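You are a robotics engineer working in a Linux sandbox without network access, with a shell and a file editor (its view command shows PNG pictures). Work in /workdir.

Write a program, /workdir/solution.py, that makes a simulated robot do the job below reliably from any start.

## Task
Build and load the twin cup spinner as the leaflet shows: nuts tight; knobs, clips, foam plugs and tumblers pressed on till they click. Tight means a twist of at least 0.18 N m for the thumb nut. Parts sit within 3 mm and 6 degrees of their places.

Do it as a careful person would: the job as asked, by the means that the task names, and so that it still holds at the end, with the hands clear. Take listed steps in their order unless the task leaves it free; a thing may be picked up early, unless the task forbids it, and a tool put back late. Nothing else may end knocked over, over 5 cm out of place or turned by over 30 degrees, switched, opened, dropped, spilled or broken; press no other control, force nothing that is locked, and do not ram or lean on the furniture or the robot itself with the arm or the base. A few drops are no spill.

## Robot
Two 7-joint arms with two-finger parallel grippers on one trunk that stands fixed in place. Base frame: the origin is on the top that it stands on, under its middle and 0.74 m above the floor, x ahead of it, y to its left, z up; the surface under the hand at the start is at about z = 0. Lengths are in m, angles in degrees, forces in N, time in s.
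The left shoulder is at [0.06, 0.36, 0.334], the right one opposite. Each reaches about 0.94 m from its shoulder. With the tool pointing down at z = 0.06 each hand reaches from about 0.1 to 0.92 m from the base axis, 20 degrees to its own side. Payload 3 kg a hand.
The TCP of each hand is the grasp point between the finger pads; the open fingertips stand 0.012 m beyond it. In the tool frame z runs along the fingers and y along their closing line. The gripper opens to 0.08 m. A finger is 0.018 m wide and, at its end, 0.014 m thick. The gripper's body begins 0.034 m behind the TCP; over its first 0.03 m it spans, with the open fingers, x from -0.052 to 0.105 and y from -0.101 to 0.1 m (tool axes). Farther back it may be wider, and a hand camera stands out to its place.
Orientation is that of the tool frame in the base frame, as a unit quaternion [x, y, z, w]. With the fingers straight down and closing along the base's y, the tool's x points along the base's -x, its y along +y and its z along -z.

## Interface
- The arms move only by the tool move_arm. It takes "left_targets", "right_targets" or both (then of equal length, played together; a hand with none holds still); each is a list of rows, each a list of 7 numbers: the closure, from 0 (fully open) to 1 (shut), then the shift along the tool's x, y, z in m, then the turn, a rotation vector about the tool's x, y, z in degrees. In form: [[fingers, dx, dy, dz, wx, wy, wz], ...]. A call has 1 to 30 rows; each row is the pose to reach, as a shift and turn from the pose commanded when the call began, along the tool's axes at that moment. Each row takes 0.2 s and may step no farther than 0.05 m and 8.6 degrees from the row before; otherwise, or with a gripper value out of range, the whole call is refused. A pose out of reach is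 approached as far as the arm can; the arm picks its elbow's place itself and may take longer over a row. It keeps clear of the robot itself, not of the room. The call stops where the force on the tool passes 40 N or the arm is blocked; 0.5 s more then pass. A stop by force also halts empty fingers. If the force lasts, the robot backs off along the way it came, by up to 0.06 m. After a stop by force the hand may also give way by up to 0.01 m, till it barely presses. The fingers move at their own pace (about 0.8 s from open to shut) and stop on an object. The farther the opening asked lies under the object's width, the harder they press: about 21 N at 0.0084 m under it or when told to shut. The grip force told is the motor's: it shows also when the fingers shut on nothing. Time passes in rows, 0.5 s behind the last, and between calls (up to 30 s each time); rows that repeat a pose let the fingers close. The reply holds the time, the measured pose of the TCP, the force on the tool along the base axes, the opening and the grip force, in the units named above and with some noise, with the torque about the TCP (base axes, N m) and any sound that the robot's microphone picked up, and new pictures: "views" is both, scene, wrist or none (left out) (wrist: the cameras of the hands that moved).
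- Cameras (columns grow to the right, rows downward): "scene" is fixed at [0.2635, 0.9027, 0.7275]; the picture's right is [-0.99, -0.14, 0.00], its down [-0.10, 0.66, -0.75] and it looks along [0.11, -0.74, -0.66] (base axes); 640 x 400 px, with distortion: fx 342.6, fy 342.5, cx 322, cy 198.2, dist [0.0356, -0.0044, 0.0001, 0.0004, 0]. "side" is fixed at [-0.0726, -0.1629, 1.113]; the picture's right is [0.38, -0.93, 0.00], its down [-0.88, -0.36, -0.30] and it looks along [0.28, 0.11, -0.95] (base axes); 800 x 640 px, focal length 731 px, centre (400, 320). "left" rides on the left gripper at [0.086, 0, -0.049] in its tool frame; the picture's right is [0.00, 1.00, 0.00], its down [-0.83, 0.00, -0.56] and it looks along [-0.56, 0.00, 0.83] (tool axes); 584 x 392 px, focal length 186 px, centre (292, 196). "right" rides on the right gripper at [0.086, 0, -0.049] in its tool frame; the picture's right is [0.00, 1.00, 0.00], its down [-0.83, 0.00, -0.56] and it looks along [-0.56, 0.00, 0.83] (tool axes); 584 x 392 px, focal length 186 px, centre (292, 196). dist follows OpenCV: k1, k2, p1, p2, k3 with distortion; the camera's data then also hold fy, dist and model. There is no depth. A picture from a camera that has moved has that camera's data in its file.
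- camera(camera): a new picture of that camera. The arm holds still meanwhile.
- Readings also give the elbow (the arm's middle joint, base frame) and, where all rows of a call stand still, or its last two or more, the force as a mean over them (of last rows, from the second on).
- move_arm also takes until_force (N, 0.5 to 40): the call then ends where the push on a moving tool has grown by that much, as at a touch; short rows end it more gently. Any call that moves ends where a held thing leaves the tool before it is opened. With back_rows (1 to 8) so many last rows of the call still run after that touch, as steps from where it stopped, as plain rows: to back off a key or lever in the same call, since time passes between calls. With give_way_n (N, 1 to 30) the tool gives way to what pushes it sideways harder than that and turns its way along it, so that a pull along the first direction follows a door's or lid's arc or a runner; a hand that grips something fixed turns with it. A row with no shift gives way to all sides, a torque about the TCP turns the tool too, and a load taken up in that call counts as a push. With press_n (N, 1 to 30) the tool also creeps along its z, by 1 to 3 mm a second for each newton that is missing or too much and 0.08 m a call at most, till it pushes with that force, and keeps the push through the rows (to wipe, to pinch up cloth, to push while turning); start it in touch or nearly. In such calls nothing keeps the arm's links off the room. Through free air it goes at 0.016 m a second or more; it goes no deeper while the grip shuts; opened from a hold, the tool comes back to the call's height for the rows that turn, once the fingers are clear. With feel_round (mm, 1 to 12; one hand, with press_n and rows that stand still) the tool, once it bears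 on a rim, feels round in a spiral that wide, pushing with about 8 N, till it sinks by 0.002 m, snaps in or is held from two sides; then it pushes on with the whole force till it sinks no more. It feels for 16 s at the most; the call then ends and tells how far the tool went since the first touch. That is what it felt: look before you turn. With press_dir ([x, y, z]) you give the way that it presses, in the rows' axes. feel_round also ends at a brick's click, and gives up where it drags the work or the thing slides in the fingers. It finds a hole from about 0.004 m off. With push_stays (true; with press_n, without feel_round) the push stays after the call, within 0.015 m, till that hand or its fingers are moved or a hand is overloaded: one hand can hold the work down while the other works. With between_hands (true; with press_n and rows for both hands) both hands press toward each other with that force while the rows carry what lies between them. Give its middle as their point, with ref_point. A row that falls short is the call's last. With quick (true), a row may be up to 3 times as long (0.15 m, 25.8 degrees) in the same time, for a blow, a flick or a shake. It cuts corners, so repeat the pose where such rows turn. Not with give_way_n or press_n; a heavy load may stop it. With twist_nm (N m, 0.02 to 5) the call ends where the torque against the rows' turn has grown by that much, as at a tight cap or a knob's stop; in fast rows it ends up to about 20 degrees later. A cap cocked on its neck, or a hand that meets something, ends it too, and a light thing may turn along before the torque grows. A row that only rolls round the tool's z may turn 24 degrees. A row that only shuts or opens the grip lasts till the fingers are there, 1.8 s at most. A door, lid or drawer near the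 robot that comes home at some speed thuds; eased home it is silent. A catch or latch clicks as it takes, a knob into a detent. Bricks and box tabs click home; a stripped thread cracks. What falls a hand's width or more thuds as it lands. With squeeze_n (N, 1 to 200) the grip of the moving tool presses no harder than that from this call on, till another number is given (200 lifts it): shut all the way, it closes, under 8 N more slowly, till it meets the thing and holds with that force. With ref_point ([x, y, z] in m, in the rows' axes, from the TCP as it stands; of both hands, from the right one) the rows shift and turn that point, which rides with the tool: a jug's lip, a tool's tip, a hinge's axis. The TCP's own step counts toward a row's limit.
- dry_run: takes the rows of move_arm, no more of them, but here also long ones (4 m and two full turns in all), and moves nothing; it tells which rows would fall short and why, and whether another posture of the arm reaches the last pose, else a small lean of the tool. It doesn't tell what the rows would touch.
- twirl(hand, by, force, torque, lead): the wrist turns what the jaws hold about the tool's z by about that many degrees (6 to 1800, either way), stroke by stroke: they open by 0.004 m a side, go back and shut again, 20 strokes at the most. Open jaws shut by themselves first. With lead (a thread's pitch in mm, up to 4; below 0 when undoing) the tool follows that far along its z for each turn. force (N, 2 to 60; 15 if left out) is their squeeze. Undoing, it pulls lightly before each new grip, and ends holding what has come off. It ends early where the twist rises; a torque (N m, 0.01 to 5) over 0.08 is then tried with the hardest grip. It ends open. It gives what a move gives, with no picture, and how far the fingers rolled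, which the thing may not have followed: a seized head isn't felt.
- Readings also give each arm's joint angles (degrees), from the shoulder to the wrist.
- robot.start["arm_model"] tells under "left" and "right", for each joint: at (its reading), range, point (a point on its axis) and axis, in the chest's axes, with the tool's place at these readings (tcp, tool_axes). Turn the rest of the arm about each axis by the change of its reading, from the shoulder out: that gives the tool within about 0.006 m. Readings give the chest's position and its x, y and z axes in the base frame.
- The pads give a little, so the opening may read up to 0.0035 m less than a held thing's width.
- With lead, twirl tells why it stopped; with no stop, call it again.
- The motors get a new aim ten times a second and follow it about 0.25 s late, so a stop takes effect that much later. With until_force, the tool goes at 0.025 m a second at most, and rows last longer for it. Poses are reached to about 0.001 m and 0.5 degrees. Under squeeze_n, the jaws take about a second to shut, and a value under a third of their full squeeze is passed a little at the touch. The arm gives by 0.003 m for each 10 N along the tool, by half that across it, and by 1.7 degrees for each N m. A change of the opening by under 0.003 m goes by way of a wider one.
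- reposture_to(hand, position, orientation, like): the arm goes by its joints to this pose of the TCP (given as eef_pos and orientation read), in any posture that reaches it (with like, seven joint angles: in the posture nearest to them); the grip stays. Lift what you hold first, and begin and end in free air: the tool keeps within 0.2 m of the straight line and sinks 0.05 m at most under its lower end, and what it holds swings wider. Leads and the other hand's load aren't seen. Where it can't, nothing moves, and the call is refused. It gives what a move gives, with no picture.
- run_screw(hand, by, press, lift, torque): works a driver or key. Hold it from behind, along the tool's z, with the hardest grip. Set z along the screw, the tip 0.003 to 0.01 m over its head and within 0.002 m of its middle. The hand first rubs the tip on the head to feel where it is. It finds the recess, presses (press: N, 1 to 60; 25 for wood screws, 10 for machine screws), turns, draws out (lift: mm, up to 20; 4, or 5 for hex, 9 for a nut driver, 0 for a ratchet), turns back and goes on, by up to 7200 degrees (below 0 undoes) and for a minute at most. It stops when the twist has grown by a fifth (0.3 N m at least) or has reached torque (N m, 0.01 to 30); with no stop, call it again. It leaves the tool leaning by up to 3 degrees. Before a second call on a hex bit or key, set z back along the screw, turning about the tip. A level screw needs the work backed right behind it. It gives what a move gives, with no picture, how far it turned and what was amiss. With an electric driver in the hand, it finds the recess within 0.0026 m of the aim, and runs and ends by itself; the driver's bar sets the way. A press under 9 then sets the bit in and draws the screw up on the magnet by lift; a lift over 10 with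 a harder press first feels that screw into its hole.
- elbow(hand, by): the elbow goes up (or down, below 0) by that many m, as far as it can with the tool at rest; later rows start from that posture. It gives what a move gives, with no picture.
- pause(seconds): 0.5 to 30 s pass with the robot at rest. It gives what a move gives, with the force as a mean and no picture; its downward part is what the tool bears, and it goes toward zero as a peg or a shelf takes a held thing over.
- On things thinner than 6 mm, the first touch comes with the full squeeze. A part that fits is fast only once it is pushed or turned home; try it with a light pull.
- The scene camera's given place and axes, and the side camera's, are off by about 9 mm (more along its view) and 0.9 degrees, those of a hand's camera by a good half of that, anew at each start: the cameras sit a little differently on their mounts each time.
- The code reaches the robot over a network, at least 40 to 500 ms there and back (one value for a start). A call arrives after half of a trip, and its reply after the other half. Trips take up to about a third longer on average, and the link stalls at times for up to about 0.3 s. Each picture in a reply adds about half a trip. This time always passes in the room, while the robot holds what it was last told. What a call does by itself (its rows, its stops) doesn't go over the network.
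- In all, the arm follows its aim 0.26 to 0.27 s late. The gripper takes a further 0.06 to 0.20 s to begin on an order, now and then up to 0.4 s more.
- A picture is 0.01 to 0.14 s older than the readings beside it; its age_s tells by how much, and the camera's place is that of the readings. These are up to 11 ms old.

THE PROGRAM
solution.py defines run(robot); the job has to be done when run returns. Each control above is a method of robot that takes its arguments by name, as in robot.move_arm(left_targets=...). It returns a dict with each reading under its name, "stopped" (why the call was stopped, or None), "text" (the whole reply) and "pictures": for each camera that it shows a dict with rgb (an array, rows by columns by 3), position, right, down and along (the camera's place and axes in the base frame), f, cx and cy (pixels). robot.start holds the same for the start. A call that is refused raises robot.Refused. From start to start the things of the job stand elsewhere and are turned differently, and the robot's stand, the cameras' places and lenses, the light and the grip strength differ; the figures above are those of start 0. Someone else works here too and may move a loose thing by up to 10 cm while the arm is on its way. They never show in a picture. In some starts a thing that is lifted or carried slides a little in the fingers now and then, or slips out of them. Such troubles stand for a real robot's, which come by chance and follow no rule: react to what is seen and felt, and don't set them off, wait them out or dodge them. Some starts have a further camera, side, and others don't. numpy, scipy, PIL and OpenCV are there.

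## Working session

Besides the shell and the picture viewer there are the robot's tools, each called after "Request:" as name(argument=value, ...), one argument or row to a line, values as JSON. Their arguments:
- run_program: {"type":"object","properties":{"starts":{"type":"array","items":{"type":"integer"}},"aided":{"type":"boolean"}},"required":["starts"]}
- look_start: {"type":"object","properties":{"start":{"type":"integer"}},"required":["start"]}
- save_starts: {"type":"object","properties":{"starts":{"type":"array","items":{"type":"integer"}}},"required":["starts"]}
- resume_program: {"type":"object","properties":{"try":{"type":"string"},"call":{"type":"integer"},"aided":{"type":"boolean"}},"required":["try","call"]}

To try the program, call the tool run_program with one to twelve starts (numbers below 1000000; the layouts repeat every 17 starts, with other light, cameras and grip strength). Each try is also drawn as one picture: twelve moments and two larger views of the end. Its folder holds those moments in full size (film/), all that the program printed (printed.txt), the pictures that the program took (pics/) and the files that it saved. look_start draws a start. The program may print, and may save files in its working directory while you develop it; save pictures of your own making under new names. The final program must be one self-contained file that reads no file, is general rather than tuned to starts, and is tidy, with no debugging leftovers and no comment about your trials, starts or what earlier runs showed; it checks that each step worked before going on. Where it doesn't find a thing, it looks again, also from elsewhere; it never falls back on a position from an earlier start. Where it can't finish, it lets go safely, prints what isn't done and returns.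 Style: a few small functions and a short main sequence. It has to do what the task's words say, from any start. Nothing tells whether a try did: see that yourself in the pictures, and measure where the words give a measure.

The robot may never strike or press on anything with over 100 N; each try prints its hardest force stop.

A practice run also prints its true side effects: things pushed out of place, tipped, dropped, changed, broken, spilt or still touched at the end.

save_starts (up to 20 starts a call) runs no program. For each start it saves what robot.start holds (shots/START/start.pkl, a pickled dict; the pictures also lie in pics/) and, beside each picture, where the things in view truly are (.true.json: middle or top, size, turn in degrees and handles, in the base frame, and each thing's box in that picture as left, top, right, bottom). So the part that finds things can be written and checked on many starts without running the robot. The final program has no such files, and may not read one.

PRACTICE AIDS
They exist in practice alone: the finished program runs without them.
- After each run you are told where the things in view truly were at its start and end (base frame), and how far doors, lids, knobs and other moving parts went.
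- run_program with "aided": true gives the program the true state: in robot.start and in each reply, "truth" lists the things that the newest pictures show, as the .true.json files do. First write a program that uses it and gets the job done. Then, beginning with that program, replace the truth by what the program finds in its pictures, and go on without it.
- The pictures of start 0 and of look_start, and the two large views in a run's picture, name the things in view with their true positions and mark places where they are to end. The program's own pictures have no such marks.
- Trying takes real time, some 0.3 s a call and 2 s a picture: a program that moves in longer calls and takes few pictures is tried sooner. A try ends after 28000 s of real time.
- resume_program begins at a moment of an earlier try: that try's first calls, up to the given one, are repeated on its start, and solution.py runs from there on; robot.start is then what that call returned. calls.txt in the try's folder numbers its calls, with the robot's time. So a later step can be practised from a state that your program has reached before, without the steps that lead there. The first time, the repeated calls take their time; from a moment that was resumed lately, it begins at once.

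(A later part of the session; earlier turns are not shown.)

```bash
cd /workdir; pgrep -af python | head; tail -30 /tmp/o1; wc -l src/*.py; ls dev
```

```text
9763 timeout 570 python dev/topple.py 61 (3,8,10,2)
3 bridge [ 0. 90.  0.] bench [-403. -134.] 3s l48 45/-26>0 | r70 45/45>0
3 bridge [ 0. 90.  0.] plate [-45.  70.] 3s r97 -23/49>0 | r63 45/45>0
3 bridge [  0. 180.   0.] bench [-191.  101.] 229s clip r6 15/15>0 | knob l2 0/0>0 | knob l0 0/0>0 | clip l-2 0/0>0 | NONE
3 bridge [  0. 180.   0.] plate [-31.  51.] 41s NONE
8 knob [ 0. 90.  0.] bench [ 203. -119.] 5s r179 -23/49>0 | r75 45/45>0
8 knob [ 0. 90.  0.] plate [93. 16.] 4s r142 -23/49>0 | r84 45/45>0
8 knob [  0. 180.   0.] bench [366.  69.] 6s r116 -23/49>90 | r98 -23/49>0 | r65 45/45>0
8 knob [  0. 180.   0.] plate [84. 45.] 7s r66 53/-21>90 | r117 -23/49>0 | r75 45/45>0
10 saddle [ 0. 90.  0.] bench [-359.   10.] 2s l57 45/-26>0 | l61 15/15>0
10 saddle [ 0. 90.  0.] plate [-85.  -4.] 0s NONE
10 saddle [90.  0.  0.] bench [328. -94.] 2s r104 45/-26>0 | r153 45/45>0
10 saddle [90.  0.  0.] plate [-110.    3.] 0s NONE
   251 src/10_geom.py
    51 src/20_parts.py
   118 src/25_kinds.py
   136 src/30_kin.py
   237 src/40_arm.py
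   255 src/50_vision.py
   238 src/60_plan.py
   215 src/70_survey.py
   405 src/80_skills.py
   146 src/90_main.py
  2052 total
base0.py
base1.py
base2.py
build.sh
cal.pkl
det.py
dfit.py
ed.py
fake.py
found17.pkl
found18.pkl
found19.pkl
found20.pkl
found21.pkl
found22.pkl
found23.pkl
found24.pkl
found25.pkl
found26.pkl
found27.pkl
found28.pkl
found29.pkl
found30.pkl
found31.pkl
found32.pkl
found33.pkl
kin.py
lg.sh
m_parts.py
m_plate.py
map.py
models.py
mont.py
off.py
ov.py
p1.py
par3.pkl
par3r.pkl
pf.py
pfit.py
sh.py
shots.py
st.py
survey1.py
sv.py
topple.py
wrap.py
```

```bash
cd /workdir; cat src/10_geom.py src/20_parts.py src/25_kinds.py
```

```text
"""Builds and loads the twin cup spinner. Lengths are in mm, angles in degrees, poses are 4 x 4 matrices."""
import itertools
import re
from functools import cached_property

import cv2
import numpy as np
from numpy.linalg import inv, norm
from scipy.spatial.distance import cdist
from scipy.spatial.transform import Rotation

cv2.setNumThreads(1)
X, Y, Z = np.eye(3)
FAR = 40.0  # clearances beyond this don't matter
TRIES = 12
RANDOM = np.random.default_rng(0)


class Trouble(Exception):
    """A step did not work out."""


class Touch(Trouble):
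    """The hand or its load met something on the way down."""


# ---------------------------------------------------------------- geometry

def pose(shift=(0, 0, 0), turn=(0, 0, 0)):
    """The pose with this shift and rotation vector."""
    result = np.eye(4)
    result[:3, :3], result[:3, 3] = cv2.Rodrigues(np.radians(turn, dtype=float))[0], shift
    return result


def axes_pose(origin, x, z):
    return np.vstack([np.column_stack([x, np.cross(z, x), z, origin]), [0, 0, 0, 1]])


def turn_about(point, turn):
    return pose(point, turn) @ pose(-np.asarray(point, float))


def raised(frames, heights):
    frames = np.array(frames)
    frames[..., 2, 3] += heights
    return frames


def turn_of(frame):
    return np.degrees(Rotation.from_matrix(frame[..., :3, :3]).as_rotvec())


def apply(frame, points):
    """Points carried by a pose, or by each of several."""
    return points @ np.swapaxes(frame[..., :3, :3], -1, -2) + frame[..., None, :3, 3]


def unit(vector):
    return vector / np.maximum(norm(vector, axis=-1, keepdims=True), 1e-9)


def blend(first, last, share):
    return pose(share * (last - first)[:3, 3]) @ first @ pose(turn=share * turn_of(inv(first) @ last))


def between(first, last, step, turn_step):
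    """Evenly spaced poses that lead from first to last."""
    count = int(max(norm((last - first)[:3, 3]) / step, norm(turn_of(inv(first) @ last)) / turn_step)) + 1
    return [blend(first, last, k / count) for k in range(1, count + 1)]


class Solid:
    """A box whose edges along one axis may be rounded; fully rounded, it is a cylinder."""

    def __init__(self, x, y, z, radius=0.0, axis=2, colour=None):
        low, high = np.array([span if np.ndim(span) else (-span, span) for span in (x, y, z)], float).T
        self.centre, self.half, self.radius, self.colour = (low + high) / 2, (high - low) / 2, radius, colour
        self.order = [(axis + 1) % 3, (axis + 2) % 3, axis]
        self.u, self.v, self.w = np.eye(3)[self.order]
        self.length = self.half[axis]
        self.core = (self.half - radius) * (self.u + self.v)

    def distance(self, points):
        u, v, w = (abs(points[..., k] - self.centre[k]) - self.half[k] for k in self.order)
        u, v = u + self.radius, v + self.radius
        side = np.hypot(np.maximum(u, 0), np.maximum(v, 0)) + np.minimum(np.maximum(u, v), 0) - self.radius
        return np.hypot(np.maximum(side, 0), np.maximum(w, 0)) + np.minimum(np.maximum(side, w), 0)

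    def outward(self, angles):
        """Side normals at these angles (radians) and the outline's points that belong to them."""
        normals = np.outer(np.cos(angles), self.u) + np.outer(np.sin(angles), self.v)
        return normals, self.centre + np.sign(normals) * self.core + self.radius * normals

    def outline(self, step):
        """Points and tangents round the middle cross-section."""
        corners = self.outward((np.arange(64) + 0.5) * np.pi / 32)[1]
        sides = np.roll(corners, -1, 0) - corners
        ends = np.cumsum(norm(sides, axis=1))
        count = max(int(ends[-1] / step), 8)
        along = (np.arange(count) + 0.5) * ends[-1] / count
        k = np.searchsorted(ends, along)
        return corners[k] + sides[k] - unit(sides[k]) * (ends[k] - along)[:, None], unit(sides[k])

    def skin(self, step):
        """Points all over the surface."""
        loop = np.vstack([self.outline(step)[0], self.outward(np.pi / 4 * np.arange(1, 8, 2))[1]])
        heights = np.linspace(-self.length, self.length, int(2 * self.length / step) + 2)
        spans = [np.linspace(-h, h, int(2 * h / step) + 2)[1:-1] for h in self.half[self.order[:2]]]
        cap = self.centre + np.reshape([a * self.u + b * self.v for a, b in itertools.product(*spans)], (-1, 3))
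        cap = cap[self.distance(cap) < 0]
        return np.vstack([loop + h * self.w for h in heights] + [cap + h * self.w for h in heights[[0, -1]]])

    def creases(self, step):
        """Points and tangents along the sharp edges."""
        loop, tangents = self.outline(step)
        lines = [(loop + h * self.w, tangents) for h in (-self.length, self.length)]
        return lines + (self.uprights(np.pi / 4 * np.arange(1, 8, 2), step) if not self.radius else [])

    def limbs(self, eye, step):
        """Points and tangents along the two lines where the rounded side turns away from the eye."""
        angles = (np.arange(180) + 0.5) * np.pi / 90
        normals, points = self.outward(angles)
        facing = ((eye - points) * normals).sum(1) > 0
        return self.uprights(angles[facing != np.roll(facing, 1)], step) if self.radius else []

    def uprights(self, angles, step):
        heights = np.linspace(-self.length, self.length, int(2 * self.length / step) + 2)[1:-1, None]
        return [(foot + heights * self.w, np.tile(self.w, (len(heights), 1))) for foot in self.outward(angles)[1]]

    @cached_property
    def faces(self):
        normals, points = self.outward(np.linspace(0, 2 * np.pi, 24 if self.radius else 4, endpoint=False))
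        offsets = np.r_[(normals * points).sum(1), self.length + np.array([1, -1]) * (self.centre @ self.w)]
        return np.vstack([normals, self.w, -self.w]), offsets - 0.1 - 0.009 * self.radius

    def hides(self, points, eye):
        normals, offsets = self.faces
        slope = normals @ (eye - points).T + 1e-9
        crossing = (offsets[:, None] - normals @ points.T) / slope
        return np.where(slope < 0, crossing, 0).max(0) < np.where(slope > 0, crossing, 1).min(0)


def cylinder(radius, span, axis=2, at=(0, 0), colour=None):
    spans = [(c - radius, c + radius) for c in at]
    spans.insert(axis, span)
    return Solid(*spans, radius, axis, colour)


class Shape:
    """A union of solids."""

    def __init__(self, *solids, step=10.0):
        self.solids, self.step = solids, step
        low = np.min([s.centre - s.half for s in solids], 0)
        high = np.max([s.centre + s.half for s in solids], 0)
        self.centre, self.size = (low + high) / 2, high - low
        self.corners = np.array(list(itertools.product(*zip(low, high))))

    def distance(self, points):
        return np.min([s.distance(points) for s in self.solids], 0)

    def hides(self, points, eye):
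        return np.any([s.hides(points, eye) for s in self.solids], 0)

    @cached_property
    def skin(self):
        points = np.vstack([s.skin(self.step) for s in self.solids])
        return points[self.distance(points) > -0.2]

    @cached_property
    def patches(self):
        """For each colour, points on the surface, away from the edges."""
        found = {}
        for solid in self.solids:
            if solid.colour not in (None, 'steel') and np.sort(solid.half)[1] > 3:
                points = solid.skin(self.step / 2)
                inner = (abs(points - solid.centre) < solid.half - 1.5).sum(1) >= 2 - bool(solid.radius)
                found.setdefault(solid.colour, []).append(points[inner & (self.distance(points) > -0.2)])
        return [(colour, RANDOM.permutation(np.vstack(points))[:150]) for colour, points in found.items()]

    @cached_property
    def creases(self):
        """For each solid, its sharp edges without the seams where it runs flush into a like one."""
        found = []
        for solid in self.solids:
            points, tangents = map(np.vstack, zip(*solid.creases(self.step / 3)))
            across = unit(np.cross(tangents, (0.3, 0.5, 0.8)))
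            ring = [points + 0.3 * (np.cos(a) * across + np.sin(a) * np.cross(tangents, across))
                    for a in np.arange(12) * np.pi / 6]
            alike = Shape(*(s for s in self.solids if s.colour == solid.colour))
            sharp = ~np.isin((alike.distance(np.array(ring)) < 0).sum(0), (5, 6, 7, 12))
            found.append((points[sharp], tangents[sharp]))
        return found

    def edges(self, eye):
        """Points and tangents of the edges that a camera at this point can tell apart.

        Black shows only its outline, a thin blue wall only its lit rim, any other thin solid only its outline."""
        lines = [(*line, np.full(len(line[0]), k)) for k, solid in enumerate(self.solids)
                 for line in [self.creases[k]] + solid.limbs(eye, self.step / 3)]
        points, tangents, owner = map(np.concatenate, zip(*lines))
        seen = ~self.hides(points, eye)
        points, tangents, owner = points[seen], tangents[seen], owner[seen]
        beyond, plain = points + 200 * unit(points - eye), np.ones(len(points), bool)
        black = np.array([solid.colour == 'black' for solid in self.solids])[owner]
        for k, solid in enumerate(self.solids):
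            which = black if solid.colour == 'black' else owner == k
            if solid.colour == 'black' or norm(eye - solid.centre) > 70 * solid.half.min():
                plain[which] &= solid.hides(points[which], beyond[which]) == (solid.colour == 'blue')
        return points[plain], tangents[plain]


class Thing:
    """A shape that stands somewhere in the room. Its riders keep their places on it when it moves."""

    def __init__(self, name, shape, place=None):
        self.name, self.shape, self.riders, self.pose = name, shape, [], place

    @property
    def pose(self):
        return self._pose

    @pose.setter
    def pose(self, place):
        self._pose = place
        for rider in self.riders:
            rider.pose = place @ rider.place

    @property
    def centre(self):
        return apply(self.pose, self.shape.centre)[0]


def clearance(points, things, radii=0.0):
    """For each row of points, how far the balls round them stay from the things."""
    flat = points.reshape(-1, 3)
    columns, radii = flat.T.copy(), np.broadcast_to(radii, points.shape[:-1]).ravel()
    best, reach = np.full(len(flat), FAR), FAR + radii.max()
    low, high = columns.min(1), columns.max(1)
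    for thing in things:
        corners = apply(thing.pose, thing.shape.corners)
        first, last = corners.min(0) - reach, corners.max(0) + reach
        if (first < high).all() and (last > low).all():
            near = np.flatnonzero(columns[2] < last[2])
            for k in (0, 1):
                near = near[abs(2 * columns[k, near] - first[k] - last[k]) < last[k] - first[k]]
            if len(near):
                distance = thing.shape.distance(apply(inv(thing.pose), flat[near])) - radii[near]
                best[near] = np.minimum(best[near], distance)
    return best.reshape(points.shape[:-1]).min(-1)

# ---------------------------------------------------------------- the kit

def mirrored(*spans):
    """A span and its mirror image."""
    return [(low, high) for a, b in spans for low, high in ((a, b), (-b, -a))]


STUDS = np.array([(-170, -60, 0), (-170, 60, 0), (-15, 0, 0)], float)


def plate_shape():
    solids = [Solid(190, 100, (0, 7), colour='gold')]
    solids += [cylinder(3, (7, 20), at=stud[:2], colour='steel') for stud in STUDS]
    for lane, side in itertools.product((-60, 60), (-1, 1)):
        for x, y, length, width in ((-115, 26.5 * side, 25, 2), (-15 + 14.5 * side, 0, 2, 16),
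                                    (100 + 73 * side, 0, 2, 12), (100, 30 * side, 50, 2)):
            solids.append(Solid((x - length, x + length), (lane + y - width, lane + y + width), (7, 10), colour='black'))
    return Shape(*solids, step=18.0)


def arm_shape(colour):
    return Shape(Solid((-85, -63), 6, 6, colour='steel'), cylinder(11, (-63, 85), 0, colour='white'),
                 cylinder(15, (10.5, 18.5), 0, colour=colour))


PLATE = plate_shape()
MOTOR = Shape(Solid((-62, 32), 24, (0, 4), colour='gold'), Solid((-6.5, 36), 23, (4, 85), 2, colour='gold'),
              cylinder(3, (85, 96), at=(14, 0), colour='steel'), cylinder(13, (36, 62), 0, (0, 62), 'steel'))
BRIDGE = Shape(Solid(12, 83, (0, 4), colour='gold'),
               *(Solid(12, y, (4, 28), colour='gold') for y in mirrored((37.5, 83))),
               *(Solid(12, y, (28, 34), colour='gold') for y in mirrored((42.5, 78))),
               *(Solid(4, y, (34, 42), colour='steel') for y in mirrored((52, 68))))
NUT = Shape(cylinder(8.3, (0, 8)), cylinder(12.8, (8, 20.3), colour='red'), step=7.0)
KNOB = Shape(cylinder(10.6, (0, 18), colour='black'), step=7.0)
SADDLE = Shape(Solid(12, 18, (0, 14.5), colour='white'),
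               *(Solid(12, y, (14.5, 30), colour='white') for y in mirrored((11.5, 18))), step=8.0)
CLIP = Shape(Solid(12, 23, (46, 53), colour='black'),
             *(Solid(12, y, (0, 46), colour='black') for y in mirrored((19, 23))), step=8.0)
TRAY = Shape(Solid(69, 26, (0, 2), colour='blue'),
             *(Solid(66, y, (0, 16), colour='blue') for y in mirrored((24.5, 27))),
             *(Solid(x, 23, (0, 16), colour='blue') for x in mirrored((67.5, 70))))
ARMS = {colour: arm_shape(colour) for colour in ('green', 'pink')}
PLUGS = {colour: Shape(cylinder(23, (0, 126), colour=colour), step=12.0) for colour in ('green', 'pink')}
TUMBLERS = {colour: Shape(cylinder(26.5, (0, 130), colour=colour), step=12.0) for colour in ('white', 'black')}

WALL = Shape(Solid((8, 2000), 2000, (0, 2000)))
RACK = Shape(Solid(58, 50, (0, 8)), *(Solid(x, 50, (0, 24)) for x in mirrored((38, 52))))
LEAFLET = Shape(Solid((0, 4), 211, (7, 103)), Solid((-0.5, 0), (-185, -54), (19, 87), colour='gold'), step=24.0)
LEAFLET_STAND = Shape(Solid((0, 12), 212, (0, 308)), Solid((0, 130), 170, (0, 308)))
LEAN = pose(turn=31 * Y)

class Grasp:
    """The tool's pose in a part's frame, the part's width there, and a cost for being less than ideal."""

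    def __init__(self, tool, width, cost):
        self.tool, self.width, self.cost = tool, width, cost


def grasps(points, width, closing=Y, pitches=range(-45, 46, 15), ideal=0, cost=0):
    """Grasps at some points, the best first, pitched about the closing line, with the camera on either side."""
    return [Grasp(pose(point, pitch * closing) @ axes_pose(np.zeros(3), side * np.cross(Z, closing), -Z), width,
                  cost + 6 * k + 0.3 * abs(pitch - ideal))
            for k, point in enumerate(points) for pitch in pitches for side in (1, -1)]


def lying(shape, turn):
    """The pose in which a shape, turned so, touches the bench."""
    return pose(-apply(pose(turn=turn), shape.skin)[:, 2].min() * Z, turn)


class Kind:
    """A kind of part: how it looks, how it is held and how it goes on; how it may lie after a fall and be held then."""

    def __init__(self, shape, likeness, folds, holds, entry, force, clicks=False, falls=(), spots=()):
        self.shape, self.likeness, self.folds = shape, likeness, folds
        self.entry, self.force, self.clicks = np.array(entry, float), force, clicks
        self.turns = np.array([pose(turn=360 * k / folds * Z) for k in range(folds)])
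        self.rests = [lying(shape, turn) for turn in (0 * Z, *falls)]
        self.ends_alike = len(shape.solids) == 1
        self.grasps = holds[::1 + (folds == ROUND)]
        self.spares = [Grasp(grasp.tool @ pose(-back * Z), width, 30 + 2 * back) for point, width, closing in spots
                       for grasp in grasps([point], width, closing, np.arange(-180, 180, 7.5))[::1 + (folds == ROUND)]
                       for back in (0, 5, 9.5)]


class ArmKind(Kind):
    """A collar arm. It comes on a rack; on the bench it lies on its collar and rolls."""

    def __init__(self, shape):
        holds = grasps([(14.5, 0, 0), (14.5, 0, 4)], 30, ideal=15) + grasps([(72, 0, 2)], 22, Y, range(0, 61, 15), cost=60)
        super().__init__(shape, 0.52, 1, holds, (26, 0, 0), 10)
        self.rests = [lying(shape, -3 * Y), pose(RACK_HEIGHT * Z)]


def sleeve_kind(shape, likeness, entry):
    """A plug or a tumbler: it comes standing and goes on lying."""
    (width, _, top), tilts = shape.size, (-90, -75, -60, -45, -30, 30, 45, 60, 75, 90)
    holds = [Grasp(grasp.tool, width, 0.2 * (45 - depth)) for depth in (45, 28, 14)
             for grasp in grasps([(0, 0, top - depth)], width, pitches=tilts)]
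    return Kind(shape, likeness, ROUND, holds, (entry, 0, 0), 12, True, (90 * Y, 180 * Y),
                [((0, 0, z), width, Y) for z in (30, top - 30)])


ROUND = 24
RACK_HEIGHT = 27
AXIS_HEIGHT = 69  # of the motors' sockets
NUT_TRAVEL = 6.7  # how far a nut runs down its stud
TIGHT = 0.23  # N m
DRAG_LEVER = 200  # how far from its middle the plate rubs on the bench
KINDS = {
    'motor': Kind(
        MOTOR, 0.67, 1, grasps([(14, 0, 70), (14, 0, 76)], 48)
        + grasps([(14, y, z) for y, z in ((16, 33), (-16, 33), (22, 82), (-22, 82), (0, 88.5))], 44, X,
                 range(-75, 76, 15), cost=80), (0, 0, 17), 8, falls=(90 * X, -90 * X, 64 * Y, -124 * Y),
        spots=[((14, y, z), 44, X) for y in (-14, 14) for z in (33, 78)] + [((10, 0, 60), 48, Y)]),
    'bridge': Kind(
        BRIDGE, 0.6, 2, grasps([(0, 60, 22)], 46) + grasps([(0, 60, 22), (0, 74, 24)], 24, X, cost=60), (0, 0, 17), 8,
        falls=(90 * Y, 180 * Y), spots=[((x, 60, 19), 46, Y) for x in (-4, 4)] + [((0, 60, 8), 24, X)]),
    'nut': Kind(
        NUT, 0.85, ROUND, grasps([(0, 0, 18), (0, 0, 21.5)], 25.5, pitches=range(-63, 64, 9)), (0, 0, 7.5), 4,
        falls=(90 * Y, 61 * Y, 180 * Y), spots=[((0, 0, z), 25.5, Y) for z in (9, 14)]),
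    'knob': Kind(
        KNOB, 0.9, ROUND, grasps([(0, 0, 16), (0, 0, 19), (0, 0, 22)], 21), (0, 0, 13), 12, True,
        falls=(90 * Y, 180 * Y), spots=[((0, 0, z), 21, Y) for z in (7, 11)]),
    'saddle': Kind(
        SADDLE, 0.45, 2, grasps([(0, 0, 21), (0, 0, 26)], 36)[::2]
        + grasps([(0, 0, 17), (0, 14, 24), (0, -14, 24)], 24, X, cost=50)[::2], (0, 0, 11), 8,
        falls=(90 * Y, 90 * X, 180 * X), spots=[((0, 0, 15), 36, Y), ((0, 0, 11), 24, X)]),
    'tray': Kind(
        TRAY, 0.8, 2, grasps([(0, 0, 17.5), (0, 0, 20.5), (25, 0, 20.5), (-25, 0, 20.5)], 54)[::2], (0, 0, 7), 6,
        falls=(90 * Y, 180 * Y), spots=[((x, 0, z), 54, Y) for x in (-50, 50) for z in (5, 11)]),
    'clip': Kind(
        CLIP, 0.76, 2, grasps([(0, 0, 44)], 46)[::2]
        + grasps([(0, 0, 59.5), (0, 19, 55), (0, -19, 55)], 24, X, cost=80)[::2], (0, 0, 48), 12, True,
        falls=(90 * Y, 90 * X, 180 * X), spots=[((0, 0, z), 46, Y) for z in (12, 42)] + [((0, 20, 48), 24, X)]),
    **{f'{colour} arm': ArmKind(shape) for colour, shape in ARMS.items()},
    **{f'{colour} plug': sleeve_kind(shape, 0.84, 71) for colour, shape in PLUGS.items()},
    'white tumbler': sleeve_kind(TUMBLERS['white'], 0.58, 122),
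    'black tumbler': sleeve_kind(TUMBLERS['black'], 0.9, 122),
}
SEARCH_ORDER = ('motor', 'bridge', 'nut', 'clip', 'knob', 'saddle', 'green plug', 'pink plug', 'black tumbler', 'tray',
                'green arm', 'pink arm', 'white tumbler')


def leaflet_steps():
    """The kinds of the parts and their places on the plate, in the leaflet's order."""
    def pair(kinds, x, z, turn=0 * Y):
        return [(kind, pose((x, lane, z), turn)) for kind, lane in zip(kinds, (60, -60))]

    return (pair(['motor'] * 2, -124, 7) + [('bridge', pose((-15, 0, 7)))]
            + pair(['nut'] * 2, -170, 10 + NUT_TRAVEL) + [('nut', pose((-15, 0, 10 + NUT_TRAVEL)))]
            + pair(['knob'] * 2, -110, 93) + pair(['saddle'] * 2, -15, 41) + pair(['tray'] * 2, 100, 7)
            + pair(['green arm', 'pink arm'], 1, AXIS_HEIGHT) + pair(['clip'] * 2, -15, 35)
            + pair(['green plug', 'pink plug'], 20, 68, 90 * Y)
            + pair(['white tumbler', 'black tumbler'], 31, 68, 90 * Y))


class Part(Thing):
    """A part of the kit. Once fitted, it has a place on the plate; while astray, it is not where its pose says."""

    def __init__(self, name):
        super().__init__(name, KINDS[name].shape)
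        self.kind, self.place, self.astray = KINDS[name], None, True
        self.maybe_reversed = False  # once it has been lost, a plain cylinder's open end may be either

    @property
    def toppled(self):
        return bool(self.pose[2, 2] < 0.85)
```

```bash
cd /workdir; pkill -f topple.py; cat src/30_kin.py src/40_arm.py
```

```text
# ---------------------------------------------------------------- the arms' geometry

CAMERA = pose((86, 0, -49), (-26.76, -26.76, 87.09))  # a hand camera's nominal mount
PALM = Shape(Solid(23, 102, (-62, -34), 8), Solid(32, 104, (-132, -62), 20),
             Solid((76, 106), 16, (-72, -34)), Solid((25, 85), 10, (-100, -60)),
             Solid((-53, -25), 15, (-95, -46)), step=14.0)
FINGER = np.array([(x, y, z) for z, half, thick in ((12, 9, 14), (4, 9, 14), (-4, 9, 14), (-10, 9.5, 18), (-16, 10, 22),
                                                    (-22, 10.5, 26.5), (-30, 10.5, 26.5))
                   for x in (-half, 0, half) for y in (0, thick / 2, thick)])
HAND_BALLS, HAND_RADIUS = np.array([(0, -70, -80), (0, 0, -80), (0, 70, -80), (70, 0, -65), (0, 0, -20)], float), 42.0


def hand_points(gap):
    finger = FINGER + gap / 2 * Y
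    return np.vstack([PALM.skin, finger, finger * (1, -1, 1)])


def spin(axis, angles):
    """Rotation matrices about one axis."""
    cross, angles = np.cross(np.eye(3), axis), np.radians(angles)[..., None, None]
    return np.eye(3) + np.sin(angles) * cross + (1 - np.cos(angles)) * (cross @ cross)


def rotate(matrices, vectors):
    return (matrices @ vectors[..., None])[..., 0]


def angle_about(axis, first, second):
    along = (first @ axis) * (second @ axis)
    return np.degrees(np.arctan2(np.cross(first, second) @ axis, (first * second).sum(-1) - along))


def two_turns(outer, inner, first, second, sign):
    """The angles about two square axes that carry one vector to another; NaN where there are none."""
    a, b = second @ outer, first @ inner
    with np.errstate(invalid='ignore'):
        c = sign * np.sqrt((first * first).sum(-1) - a * a - b * b)
    middle = a[..., None] * outer + b[..., None] * inner + c[..., None] * np.cross(outer, inner)
    return angle_about(outer, middle, second), angle_about(inner, first, middle)


class Linkage:
    """The kinematics of one arm."""

    def __init__(self, start, name):
        model = start['arm_model'][name]
        chest = axes_pose(1000 * np.array(start['chest position']), *np.array(start['chest axes'])[[0, 2]])
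        self.zero, (self.low, self.high) = np.array(model['at']), np.array(model['range']).T
        self.high[3] -= 5  # bent further, the arm counts as meeting itself
        self.points = apply(chest, 1000 * np.array(model['point']))
        self.axes = unit(np.array(model['axis']) @ chest[:3, :3].T)
        self.tool = chest @ axes_pose(1000 * np.array(model['tcp']), *np.array(model['tool_axes'])[[0, 2]])

    def forward(self, postures):
        """The tool's poses and the joints' points and axes."""
        frames, step = np.tile(np.eye(4), (2, len(postures), 1, 1))
        points, axes = np.zeros((2, len(postures), 7, 3))
        for j, (point, axis) in enumerate(zip(self.points, self.axes)):
            points[:, j], axes[:, j] = apply(frames, point[None])[:, 0], frames[:, :3, :3] @ axis
            step[:, :3, :3] = spin(axis, postures[:, j] - self.zero[j])
            step[:, :3, 3] = point - step[:, :3, :3] @ point
            frames = frames @ step
        return frames @ self.tool, points, axes

    def balls(self, postures):
        """The tool's poses, and centres and radii of balls that cover the arm from the shoulder to the hand."""
        tools, points, axes = self.forward(postures)
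        shoulder, upper, elbow, wrist = (points[:, j] for j in (1, 2, 3, 5))
        forearm = axes[:, 4] * ((elbow - wrist) * axes[:, 4]).sum(1, keepdims=True)
        balls = [(shoulder + side * 65 * axes[:, 1], 66) for side in (-1, 1)]
        balls += [(shoulder + t * (upper - shoulder), 65) for t in (0.3, 0.55, 0.8)]
        balls += [(wrist + t * forearm, 62) for t in (0.85, 0.65)]
        for side in (-1, 1):
            balls += [(elbow + side * 58 * axes[:, 3], 62), (wrist + side * 55 * axes[:, 5], 62)]
            balls += [(wrist + t * forearm + side * 60 * axes[:, 5], 48) for t in (0.45, 0.22)]
        balls += [(tools[:, :3, 3] - back * tools[:, :3, 2], 52) for back in (245, 200, 155)]
        return tools, np.stack([b[0] for b in balls], 1), np.array([b[1] for b in balls], float)

    def slack(self, postures):
        return np.minimum(postures - self.low, self.high - postures).min(-1)

    def postures(self, tools, step=12.0):
        """Postures that reach these poses, on every branch and for many angles of the last joint, and whose they are."""
        a, (shoulder, elbow, wrist, last) = self.axes, self.points[[1, 3, 5, 6]]
        which, q7, side = (v.ravel() for v in np.meshgrid(
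            np.arange(len(tools)), np.arange(self.low[6] + 5, self.high[6], step) - self.zero[6], (-1, 1)))
        motion, undo = (np.asarray(tools) @ inv(self.tool))[which], spin(a[6], -q7)
        turned = motion[:, :3, :3] @ undo
        back = shoulder - motion[:, :3, 3] - rotate(motion[:, :3, :3], last + undo @ (wrist - last))
        lower, upper = wrist - elbow, shoulder - elbow
        with np.errstate(invalid='ignore'):
            bend = np.degrees(np.arccos((lower @ lower + upper @ upper - (back * back).sum(1))
                                        / (2 * norm(lower) * norm(upper))))
        now = angle_about(a[3], upper, lower)
        q4 = np.sign(now) * bend - now
        q5, q6 = two_turns(a[4], a[5], rotate(turned.swapaxes(1, 2), back), spin(a[3], -q4) @ upper - lower, side)
        rest, found = turned @ (spin(a[3], q4) @ spin(a[4], q5) @ spin(a[5], q6)).swapaxes(1, 2), []
        for flip in (-1, 1):
            q1, q2 = two_turns(a[0], a[1], np.tile(a[2], (len(q7), 1)), rest @ a[2], flip)
            q3 = angle_about(a[2], a[1], rotate((spin(a[0], q1) @ spin(a[1], q2)).swapaxes(1, 2), rest @ a[1]))
            found.append((np.column_stack([q1, q2, q3, q4, q5, q6, q7]) + self.zero - self.low) % 360 + self.low)
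        found = np.vstack(found)
        within = self.slack(found) > 4
        return found[within], np.tile(which, 2)[within]

    def jacobians(self, postures):
        """The tool's poses, and how it shifts and turns with each joint; a degree counts as 5 mm."""
        tools, points, axes = self.forward(postures)
        return tools, np.dstack([np.cross(axes, tools[:, None, :3, 3] - points) * np.pi / 180, 5 * axes])

    def agility(self, postures):
        """How readily the tool moves in its worst direction: zero in a singular posture, about two in a good one."""
        return np.linalg.svd(self.jacobians(postures)[1], compute_uv=False)[:, -1]

    def track(self, postures, paths):
        """How each posture changes, by the least joint motion, along its path of tool poses; NaN where it can't."""
        trail = [postures]
        for tools in np.swapaxes(paths, 0, 1):
            for _ in range(3):
                now, jacobian = self.jacobians(postures)
                error = np.c_[(tools - now)[:, :3, 3], 5 * turn_of(tools[:, :3, :3] @ now[:, :3, :3].swapaxes(1, 2))]
                weights = np.linalg.solve(jacobian.swapaxes(1, 2) @ jacobian + 0.02 * np.eye(6), error[..., None])
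                postures = postures + np.clip(jacobian @ weights, -25, 25)[..., 0]
            trail.append(np.where(norm(error, axis=1, keepdims=True) < 3, postures, np.nan))
        return np.stack(trail, 1)

    def strain(self, postures):
        """A cost for cramped, stretched or twisted postures."""
        cramped = 0.35 * np.maximum(19 - self.slack(postures), 0) ** 2 + 1.5 * np.maximum(55 - postures[..., 3], 0)
        return cramped + abs(postures) @ (0.05, 0, 0.15, 0, 0.15, 0, 0)


def distance_in_joints(first, second):
    return 0.2 * abs(first - second).max(-1) + 0.05 * abs(first - second).sum(-1)


# ---------------------------------------------------------------- moving the arms

OPEN = 80.0
BASE = Shape(Solid((-150, 76), 92, (0, 25), 70), Solid((-130, 70), 70, (0, 140), 68), cylinder(60, (0, 334)))
KEEP_OFF = Shape(Solid((-174, 100), 116, (0, 49), 94), Solid((-154, 94), 94, (0, 164), 92), cylinder(84, (0, 334)))
MAST = Shape(cylinder(24, (0, 830)), Solid((-40, 120), 70, (740, 950)))
MAST_FOOT = Shape(Solid((-95, 85), 34, (60, 105), 10), cylinder(50, (0, 60), at=(10, 0)))


class Cell:
    """The robot, its last readings and all that is known to stand round it."""

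    def __init__(self, robot):
        self.robot, self.reading = robot, robot.start
        self.arms = [Arm(self, name) for name in ('left', 'right')]
        self.fixtures = [Thing('bench', Shape(Solid(3000, 3000, (-500, 0))), pose()),
                         Thing('mast', MAST, pose((10, 0, 90), -13 * Y)), Thing('mast', MAST_FOOT, pose())]
        self.fixtures += [Thing(name, shape, pose(arm.points[1] * (1, 1, 0)))
                          for arm in self.arms for name, shape in (('base', BASE), ('keep off', KEEP_OFF))]
        self.room, self.parts, self.plate = {}, [], Thing('plate', PLATE)
        self.plate.kind, self.plate.astray = Kind(PLATE, 0.65, 1, [], 0 * Z, 0), False

    def obstacles(self, *but):
        held = [arm.load for arm in self.arms] + [part for part in self.parts if part.astray]
        return [thing for thing in (*self.fixtures, *self.room.values(), self.plate, *self.parts)
                if thing.pose is not None and thing not in but and thing not in held]

    def standing(self, *but):
        """The obstacles that stand on the bench and are as large as their shapes."""
        return [thing for thing in self.obstacles(*but) if thing.name not in ('bench', 'wall', 'unseen', 'keep off')]

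    def choose_homes(self):
        """Picks for each arm a high posture to wait in, turned outward as far as the walls allow."""
        homes = np.array([(-turn, -25, 0, 115, 0, 85, 0) for turn in (75, 50, 25, 0)], float)
        for arm in self.arms:
            arm.home = homes[np.argmax(np.r_[arm.body_room(homes[:-1]) > 30, True])]

    def call(self, control, **arguments):
        try:
            self.reading = getattr(self.robot, control)(**arguments)
        except self.robot.Refused as refusal:
            raise Trouble(f'{control} was refused: {refusal}') from None
        return self.reading


class Arm(Linkage):
    def __init__(self, cell, name):
        super().__init__(cell.reading, name)
        self.cell, self.name, self.mount, self.closure = cell, name, CAMERA, 0.0
        self.load, self.hold, self.held_gap = None, None, 0  # what the hand holds, its pose in the tool frame, its width
        self.imprint, self.misses = None, 0  # how the load looked at first; how often it has missed its place
        self.home, self.trail = None, []  # the posture to wait in; the poses that lead back to free air
        self.attempts, self.failures = [], []  # the tool's poses in the present piece of work, and where work failed

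    def read(self, key):
        return np.array(self.cell.reading[f'{self.name}_{key}'])

    @property
    def other(self):
        return next(arm for arm in self.cell.arms if arm is not self)

    @property
    def posture(self):
        return self.read('joint angles')

    @property
    def gap(self):
        return 1000 * self.read('finger_gap')

    @property
    def pose(self):
        return pose(1000 * self.read('eef_pos'), Rotation.from_quat(self.read('orientation')).as_rotvec(degrees=True))

    def body_room(self, postures, other=None):
        """How far the arm, its hand aside, stays from the room and from the other arm in the given posture."""
        tools, balls, radii = self.balls(postures)
        room = clearance(balls[:, 4:], self.cell.obstacles(), radii[4:])
        hand = apply(tools, HAND_BALLS)
        folded = (norm(hand[:, :, None] - balls[:, None, :7], axis=-1) - radii[:7] - HAND_RADIUS).min((1, 2))
        room = np.minimum(room, folded)
        if other is not None:
            tool, theirs, sizes = self.other.balls(other[None])
            ours, theirs = np.hstack([balls, hand]), np.vstack([theirs[0], apply(tool[0], HAND_BALLS)])
            hands = np.full(len(HAND_BALLS), HAND_RADIUS)
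            apart = cdist(ours.reshape(-1, 3), theirs) - np.r_[sizes, hands]
            room = np.minimum(room, (apart.min(1).reshape(len(ours), -1) - np.r_[radii + 10, hands + 32]).min(1))
        return room

    def room(self, postures, other=None):
        """How far the arm, its hand and its load stay from everything else."""
        points = hand_points(self.gap)[::3]
        if self.load:
            points = np.vstack([points, apply(self.hold, self.load.shape.skin[::2])])
        hand = clearance(apply(self.forward(postures)[0], points), self.cell.obstacles())
        return np.minimum(hand, self.body_room(postures, self.other.posture if other is None else other))

    def route(self, goal, margin=22.0):
        """Postures that lead clear of everything from the present one to the goal."""
        ends = np.array([self.posture, goal])
        slack = np.minimum(self.room(ends) - 2, margin)

        def free(first, last):
            steps = np.linspace(first, last, int(abs(last - first).max() / 2.5) + 3)
            needed = np.min(slack + 0.6 * abs(steps[:, None] - ends).max(-1), 1).clip(max=margin)
            return all((self.room(steps[k::n]) >= needed[k::n]).all() for k, n in ((2, 6), (0, 1)))

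        if free(*ends):
            return [goal]
        trees = [[[end]] for end in ends]
        for spread in (10, 25, 45, 70):
            shares = RANDOM.uniform(0, 1, (150, 1))
            vias = ends[0] + shares * (goal - ends[0]) + RANDOM.normal(0, spread, (150, 7))
            vias = vias.clip(self.low + 12, self.high - 12)
            vias = vias[self.room(vias) > margin + 5]
            for via in vias[np.argsort(norm(vias[:, None] - ends, axis=-1).sum(1))][:20]:
                nearest = [sorted(tree, key=lambda way: len(way) * 60 + norm(way[-1] - via))[:2] for tree in trees]
                ways = [next((way + [via] for way in near if free(way[-1], via)), None) for near in nearest]
                if all(ways):
                    return ways[0][1:] + ways[1][-2::-1]
                for tree, way in zip(trees, ways):
                    tree += [way] if way else []
        raise Trouble(f'no free way for the {self.name} arm')

    def travel(self, goal, tool=None):
        """Goes by the joints to a posture, ending exactly on the tool's pose if one is given."""
        stops, last = [], self.posture
        for via in self.route(goal):
            stops, last = stops + self.legs(last, via), via
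        for stop in stops:
            self.swing(stop, tool if stop is stops[-1] else None)
            if abs(self.posture - stop).max() > 25:
                raise Trouble(f'the {self.name} arm took another posture')

    def swing(self, goal, tool=None):
        """One leg by the joints; the stretches where that is refused, as near the other arm, go by rows."""
        vias = np.linspace(self.posture, goal, int(abs(goal - self.posture).max() / 15) + 2)[1:]
        stops = list(zip(vias, self.forward(vias)[0]))
        stops[-1] = stops[-1] if tool is None else (goal, tool)
        while stops:
            reached = next((k for k in reversed(range(len(stops))) if self.reposture(*stops[k])), None)
            if reached is None:
                self.slide(stops[0][1], 15)
            del stops[:(reached or 0) + 1]

    def reposture(self, posture, tool):
        try:
            reply = self.cell.call('reposture_to', hand=self.name, position=(tool[:3, 3] / 1000).tolist(),
                                   orientation=Rotation.from_matrix(tool[:3, :3]).as_quat().tolist(), like=posture.tolist())
        except Trouble:
            return None
        return self.checked(reply)

    def legs(self, first, last):
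        """Splits a move by the joints until the tool keeps near a straight line in each leg."""
        path = self.forward(np.linspace(first, last, 7))[0][:, :3, 3]
        bulge, sag = norm(path - np.linspace(*path[[0, -1]], 7), axis=1).max(), path[[0, -1], 2].min() - path[:, 2].min()
        if bulge < 120 and sag < 25 and abs(last - first).max() < 130:
            return [last]
        return self.legs(first, (first + last) / 2) + self.legs((first + last) / 2, last)

    def checked(self, reply):
        """Passes a reply on unless the call was stopped; word that a load has left counts only while one is held."""
        if reply['stopped'] and (self.load or 'left the tool' not in reply['stopped']):
            raise Trouble(f"the {self.name} arm stopped: {reply['stopped']}")
        return reply

    def play(self, tools, closures=None, start=None, **options):
        """Runs the tool through poses in one call; start is the commanded pose, if that isn't the measured one."""
        steps = inv(self.pose if start is None else start) @ np.array(tools)
        closures = closures or [self.closure] * len(tools)
        rows, self.closure = np.c_[closures, steps[:, :3, 3] / 1000, turn_of(steps)], closures[-1]
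        return self.cell.call('move_arm', **{f'{self.name}_targets': rows.tolist()}, **options)

    def slide(self, tool, step=25.0, **options):
        """Moves the tool along a straight line; tells whether it got there without a touch."""
        for _ in range(3):
            reply = self.play(between(self.pose, tool, step, 7.0)[:28], **options)
            if 'as was asked' in (reply['stopped'] or ''):
                return False
            self.checked(reply)
            if norm((tool - self.pose)[:3, 3]) < 3.5 and norm(turn_of(inv(self.pose) @ tool)) < 2.5:
                return True
        raise Trouble(f'the {self.name} arm fell short')

    def still(self, rows=1, **options):
        """Rows without any shift, for the fingers or for pressing."""
        targets = [[self.closure] + [0.0] * 6] * rows
        return self.cell.call('move_arm', **{f'{self.name}_targets': targets}, **options)

    def jaws(self, gap, **options):
        self.closure = float(np.clip(1 - gap / OPEN, 0, 1))
        return self.still(**options)

    def best_posture(self, tools, margin=25.0):
        """Of all ways to reach one of these poses, the roomy one that is nearest: its cost, the posture, the pose."""
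        postures, which = self.postures(tools)
        cost = self.strain(postures) + distance_in_joints(postures, self.posture)
        order = np.argsort(cost)[:300]
        for chunk in np.array_split(order, len(order) // 30 + 1) if len(order) else ():
            for k in chunk[self.room(postures[chunk], self.other.home) > margin]:
                return cost[k], postures[k], tools[which[k]]
        return np.inf, None, None

    def ways(self, paths, costs, groups):
        """The best ways to run through paths of tool poses: their costs, first postures and paths' numbers."""
        postures, which = self.postures(paths[:, 0])
        rank = costs[which] + self.strain(postures)
        for key, most in ((which, 6), (groups[which], 40)):
            rank[rank_within(key, rank) >= most] = np.inf
        best = np.argsort(rank)[:min(np.isfinite(rank).sum(), 500)]
        trails, which = self.track(postures[best], paths[which[best], 1:]), which[best]
        good = self.slack(trails).min(1) > 3
        if not good.any():
            return [], [], which[good]
        trails, which = trails[good], which[good]
        room = self.body_room(trails[:, 1::2].reshape(-1, 7), self.other.home).reshape(len(which), -1).min(1)
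        cost = costs[which] + self.strain(trails).max(1) + 2 * np.maximum(25 - room, 0)
        cost += 0.2 * abs(np.diff(trails, axis=1)).max((1, 2))
        cost += 70 * np.maximum(1.3 - self.agility(trails[:, 3:].reshape(-1, 7)).reshape(len(which), -1).min(1), 0)
        return cost[room > 4], trails[room > 4, 0], which[room > 4]

    def go(self, posture, tool):
        self.other.park()
        self.travel(posture, tool)

    def park(self):
        if abs(self.posture - self.home).max() > 12:
            self.travel(self.home)


def rank_within(groups, costs):
    """For each entry, how many of its group cost less."""
    order, ranks = np.lexsort((costs, groups)), np.zeros(len(costs), int)
    ranks[order] = np.arange(len(costs)) - np.searchsorted(groups[order], groups[order])
    return ranks
```

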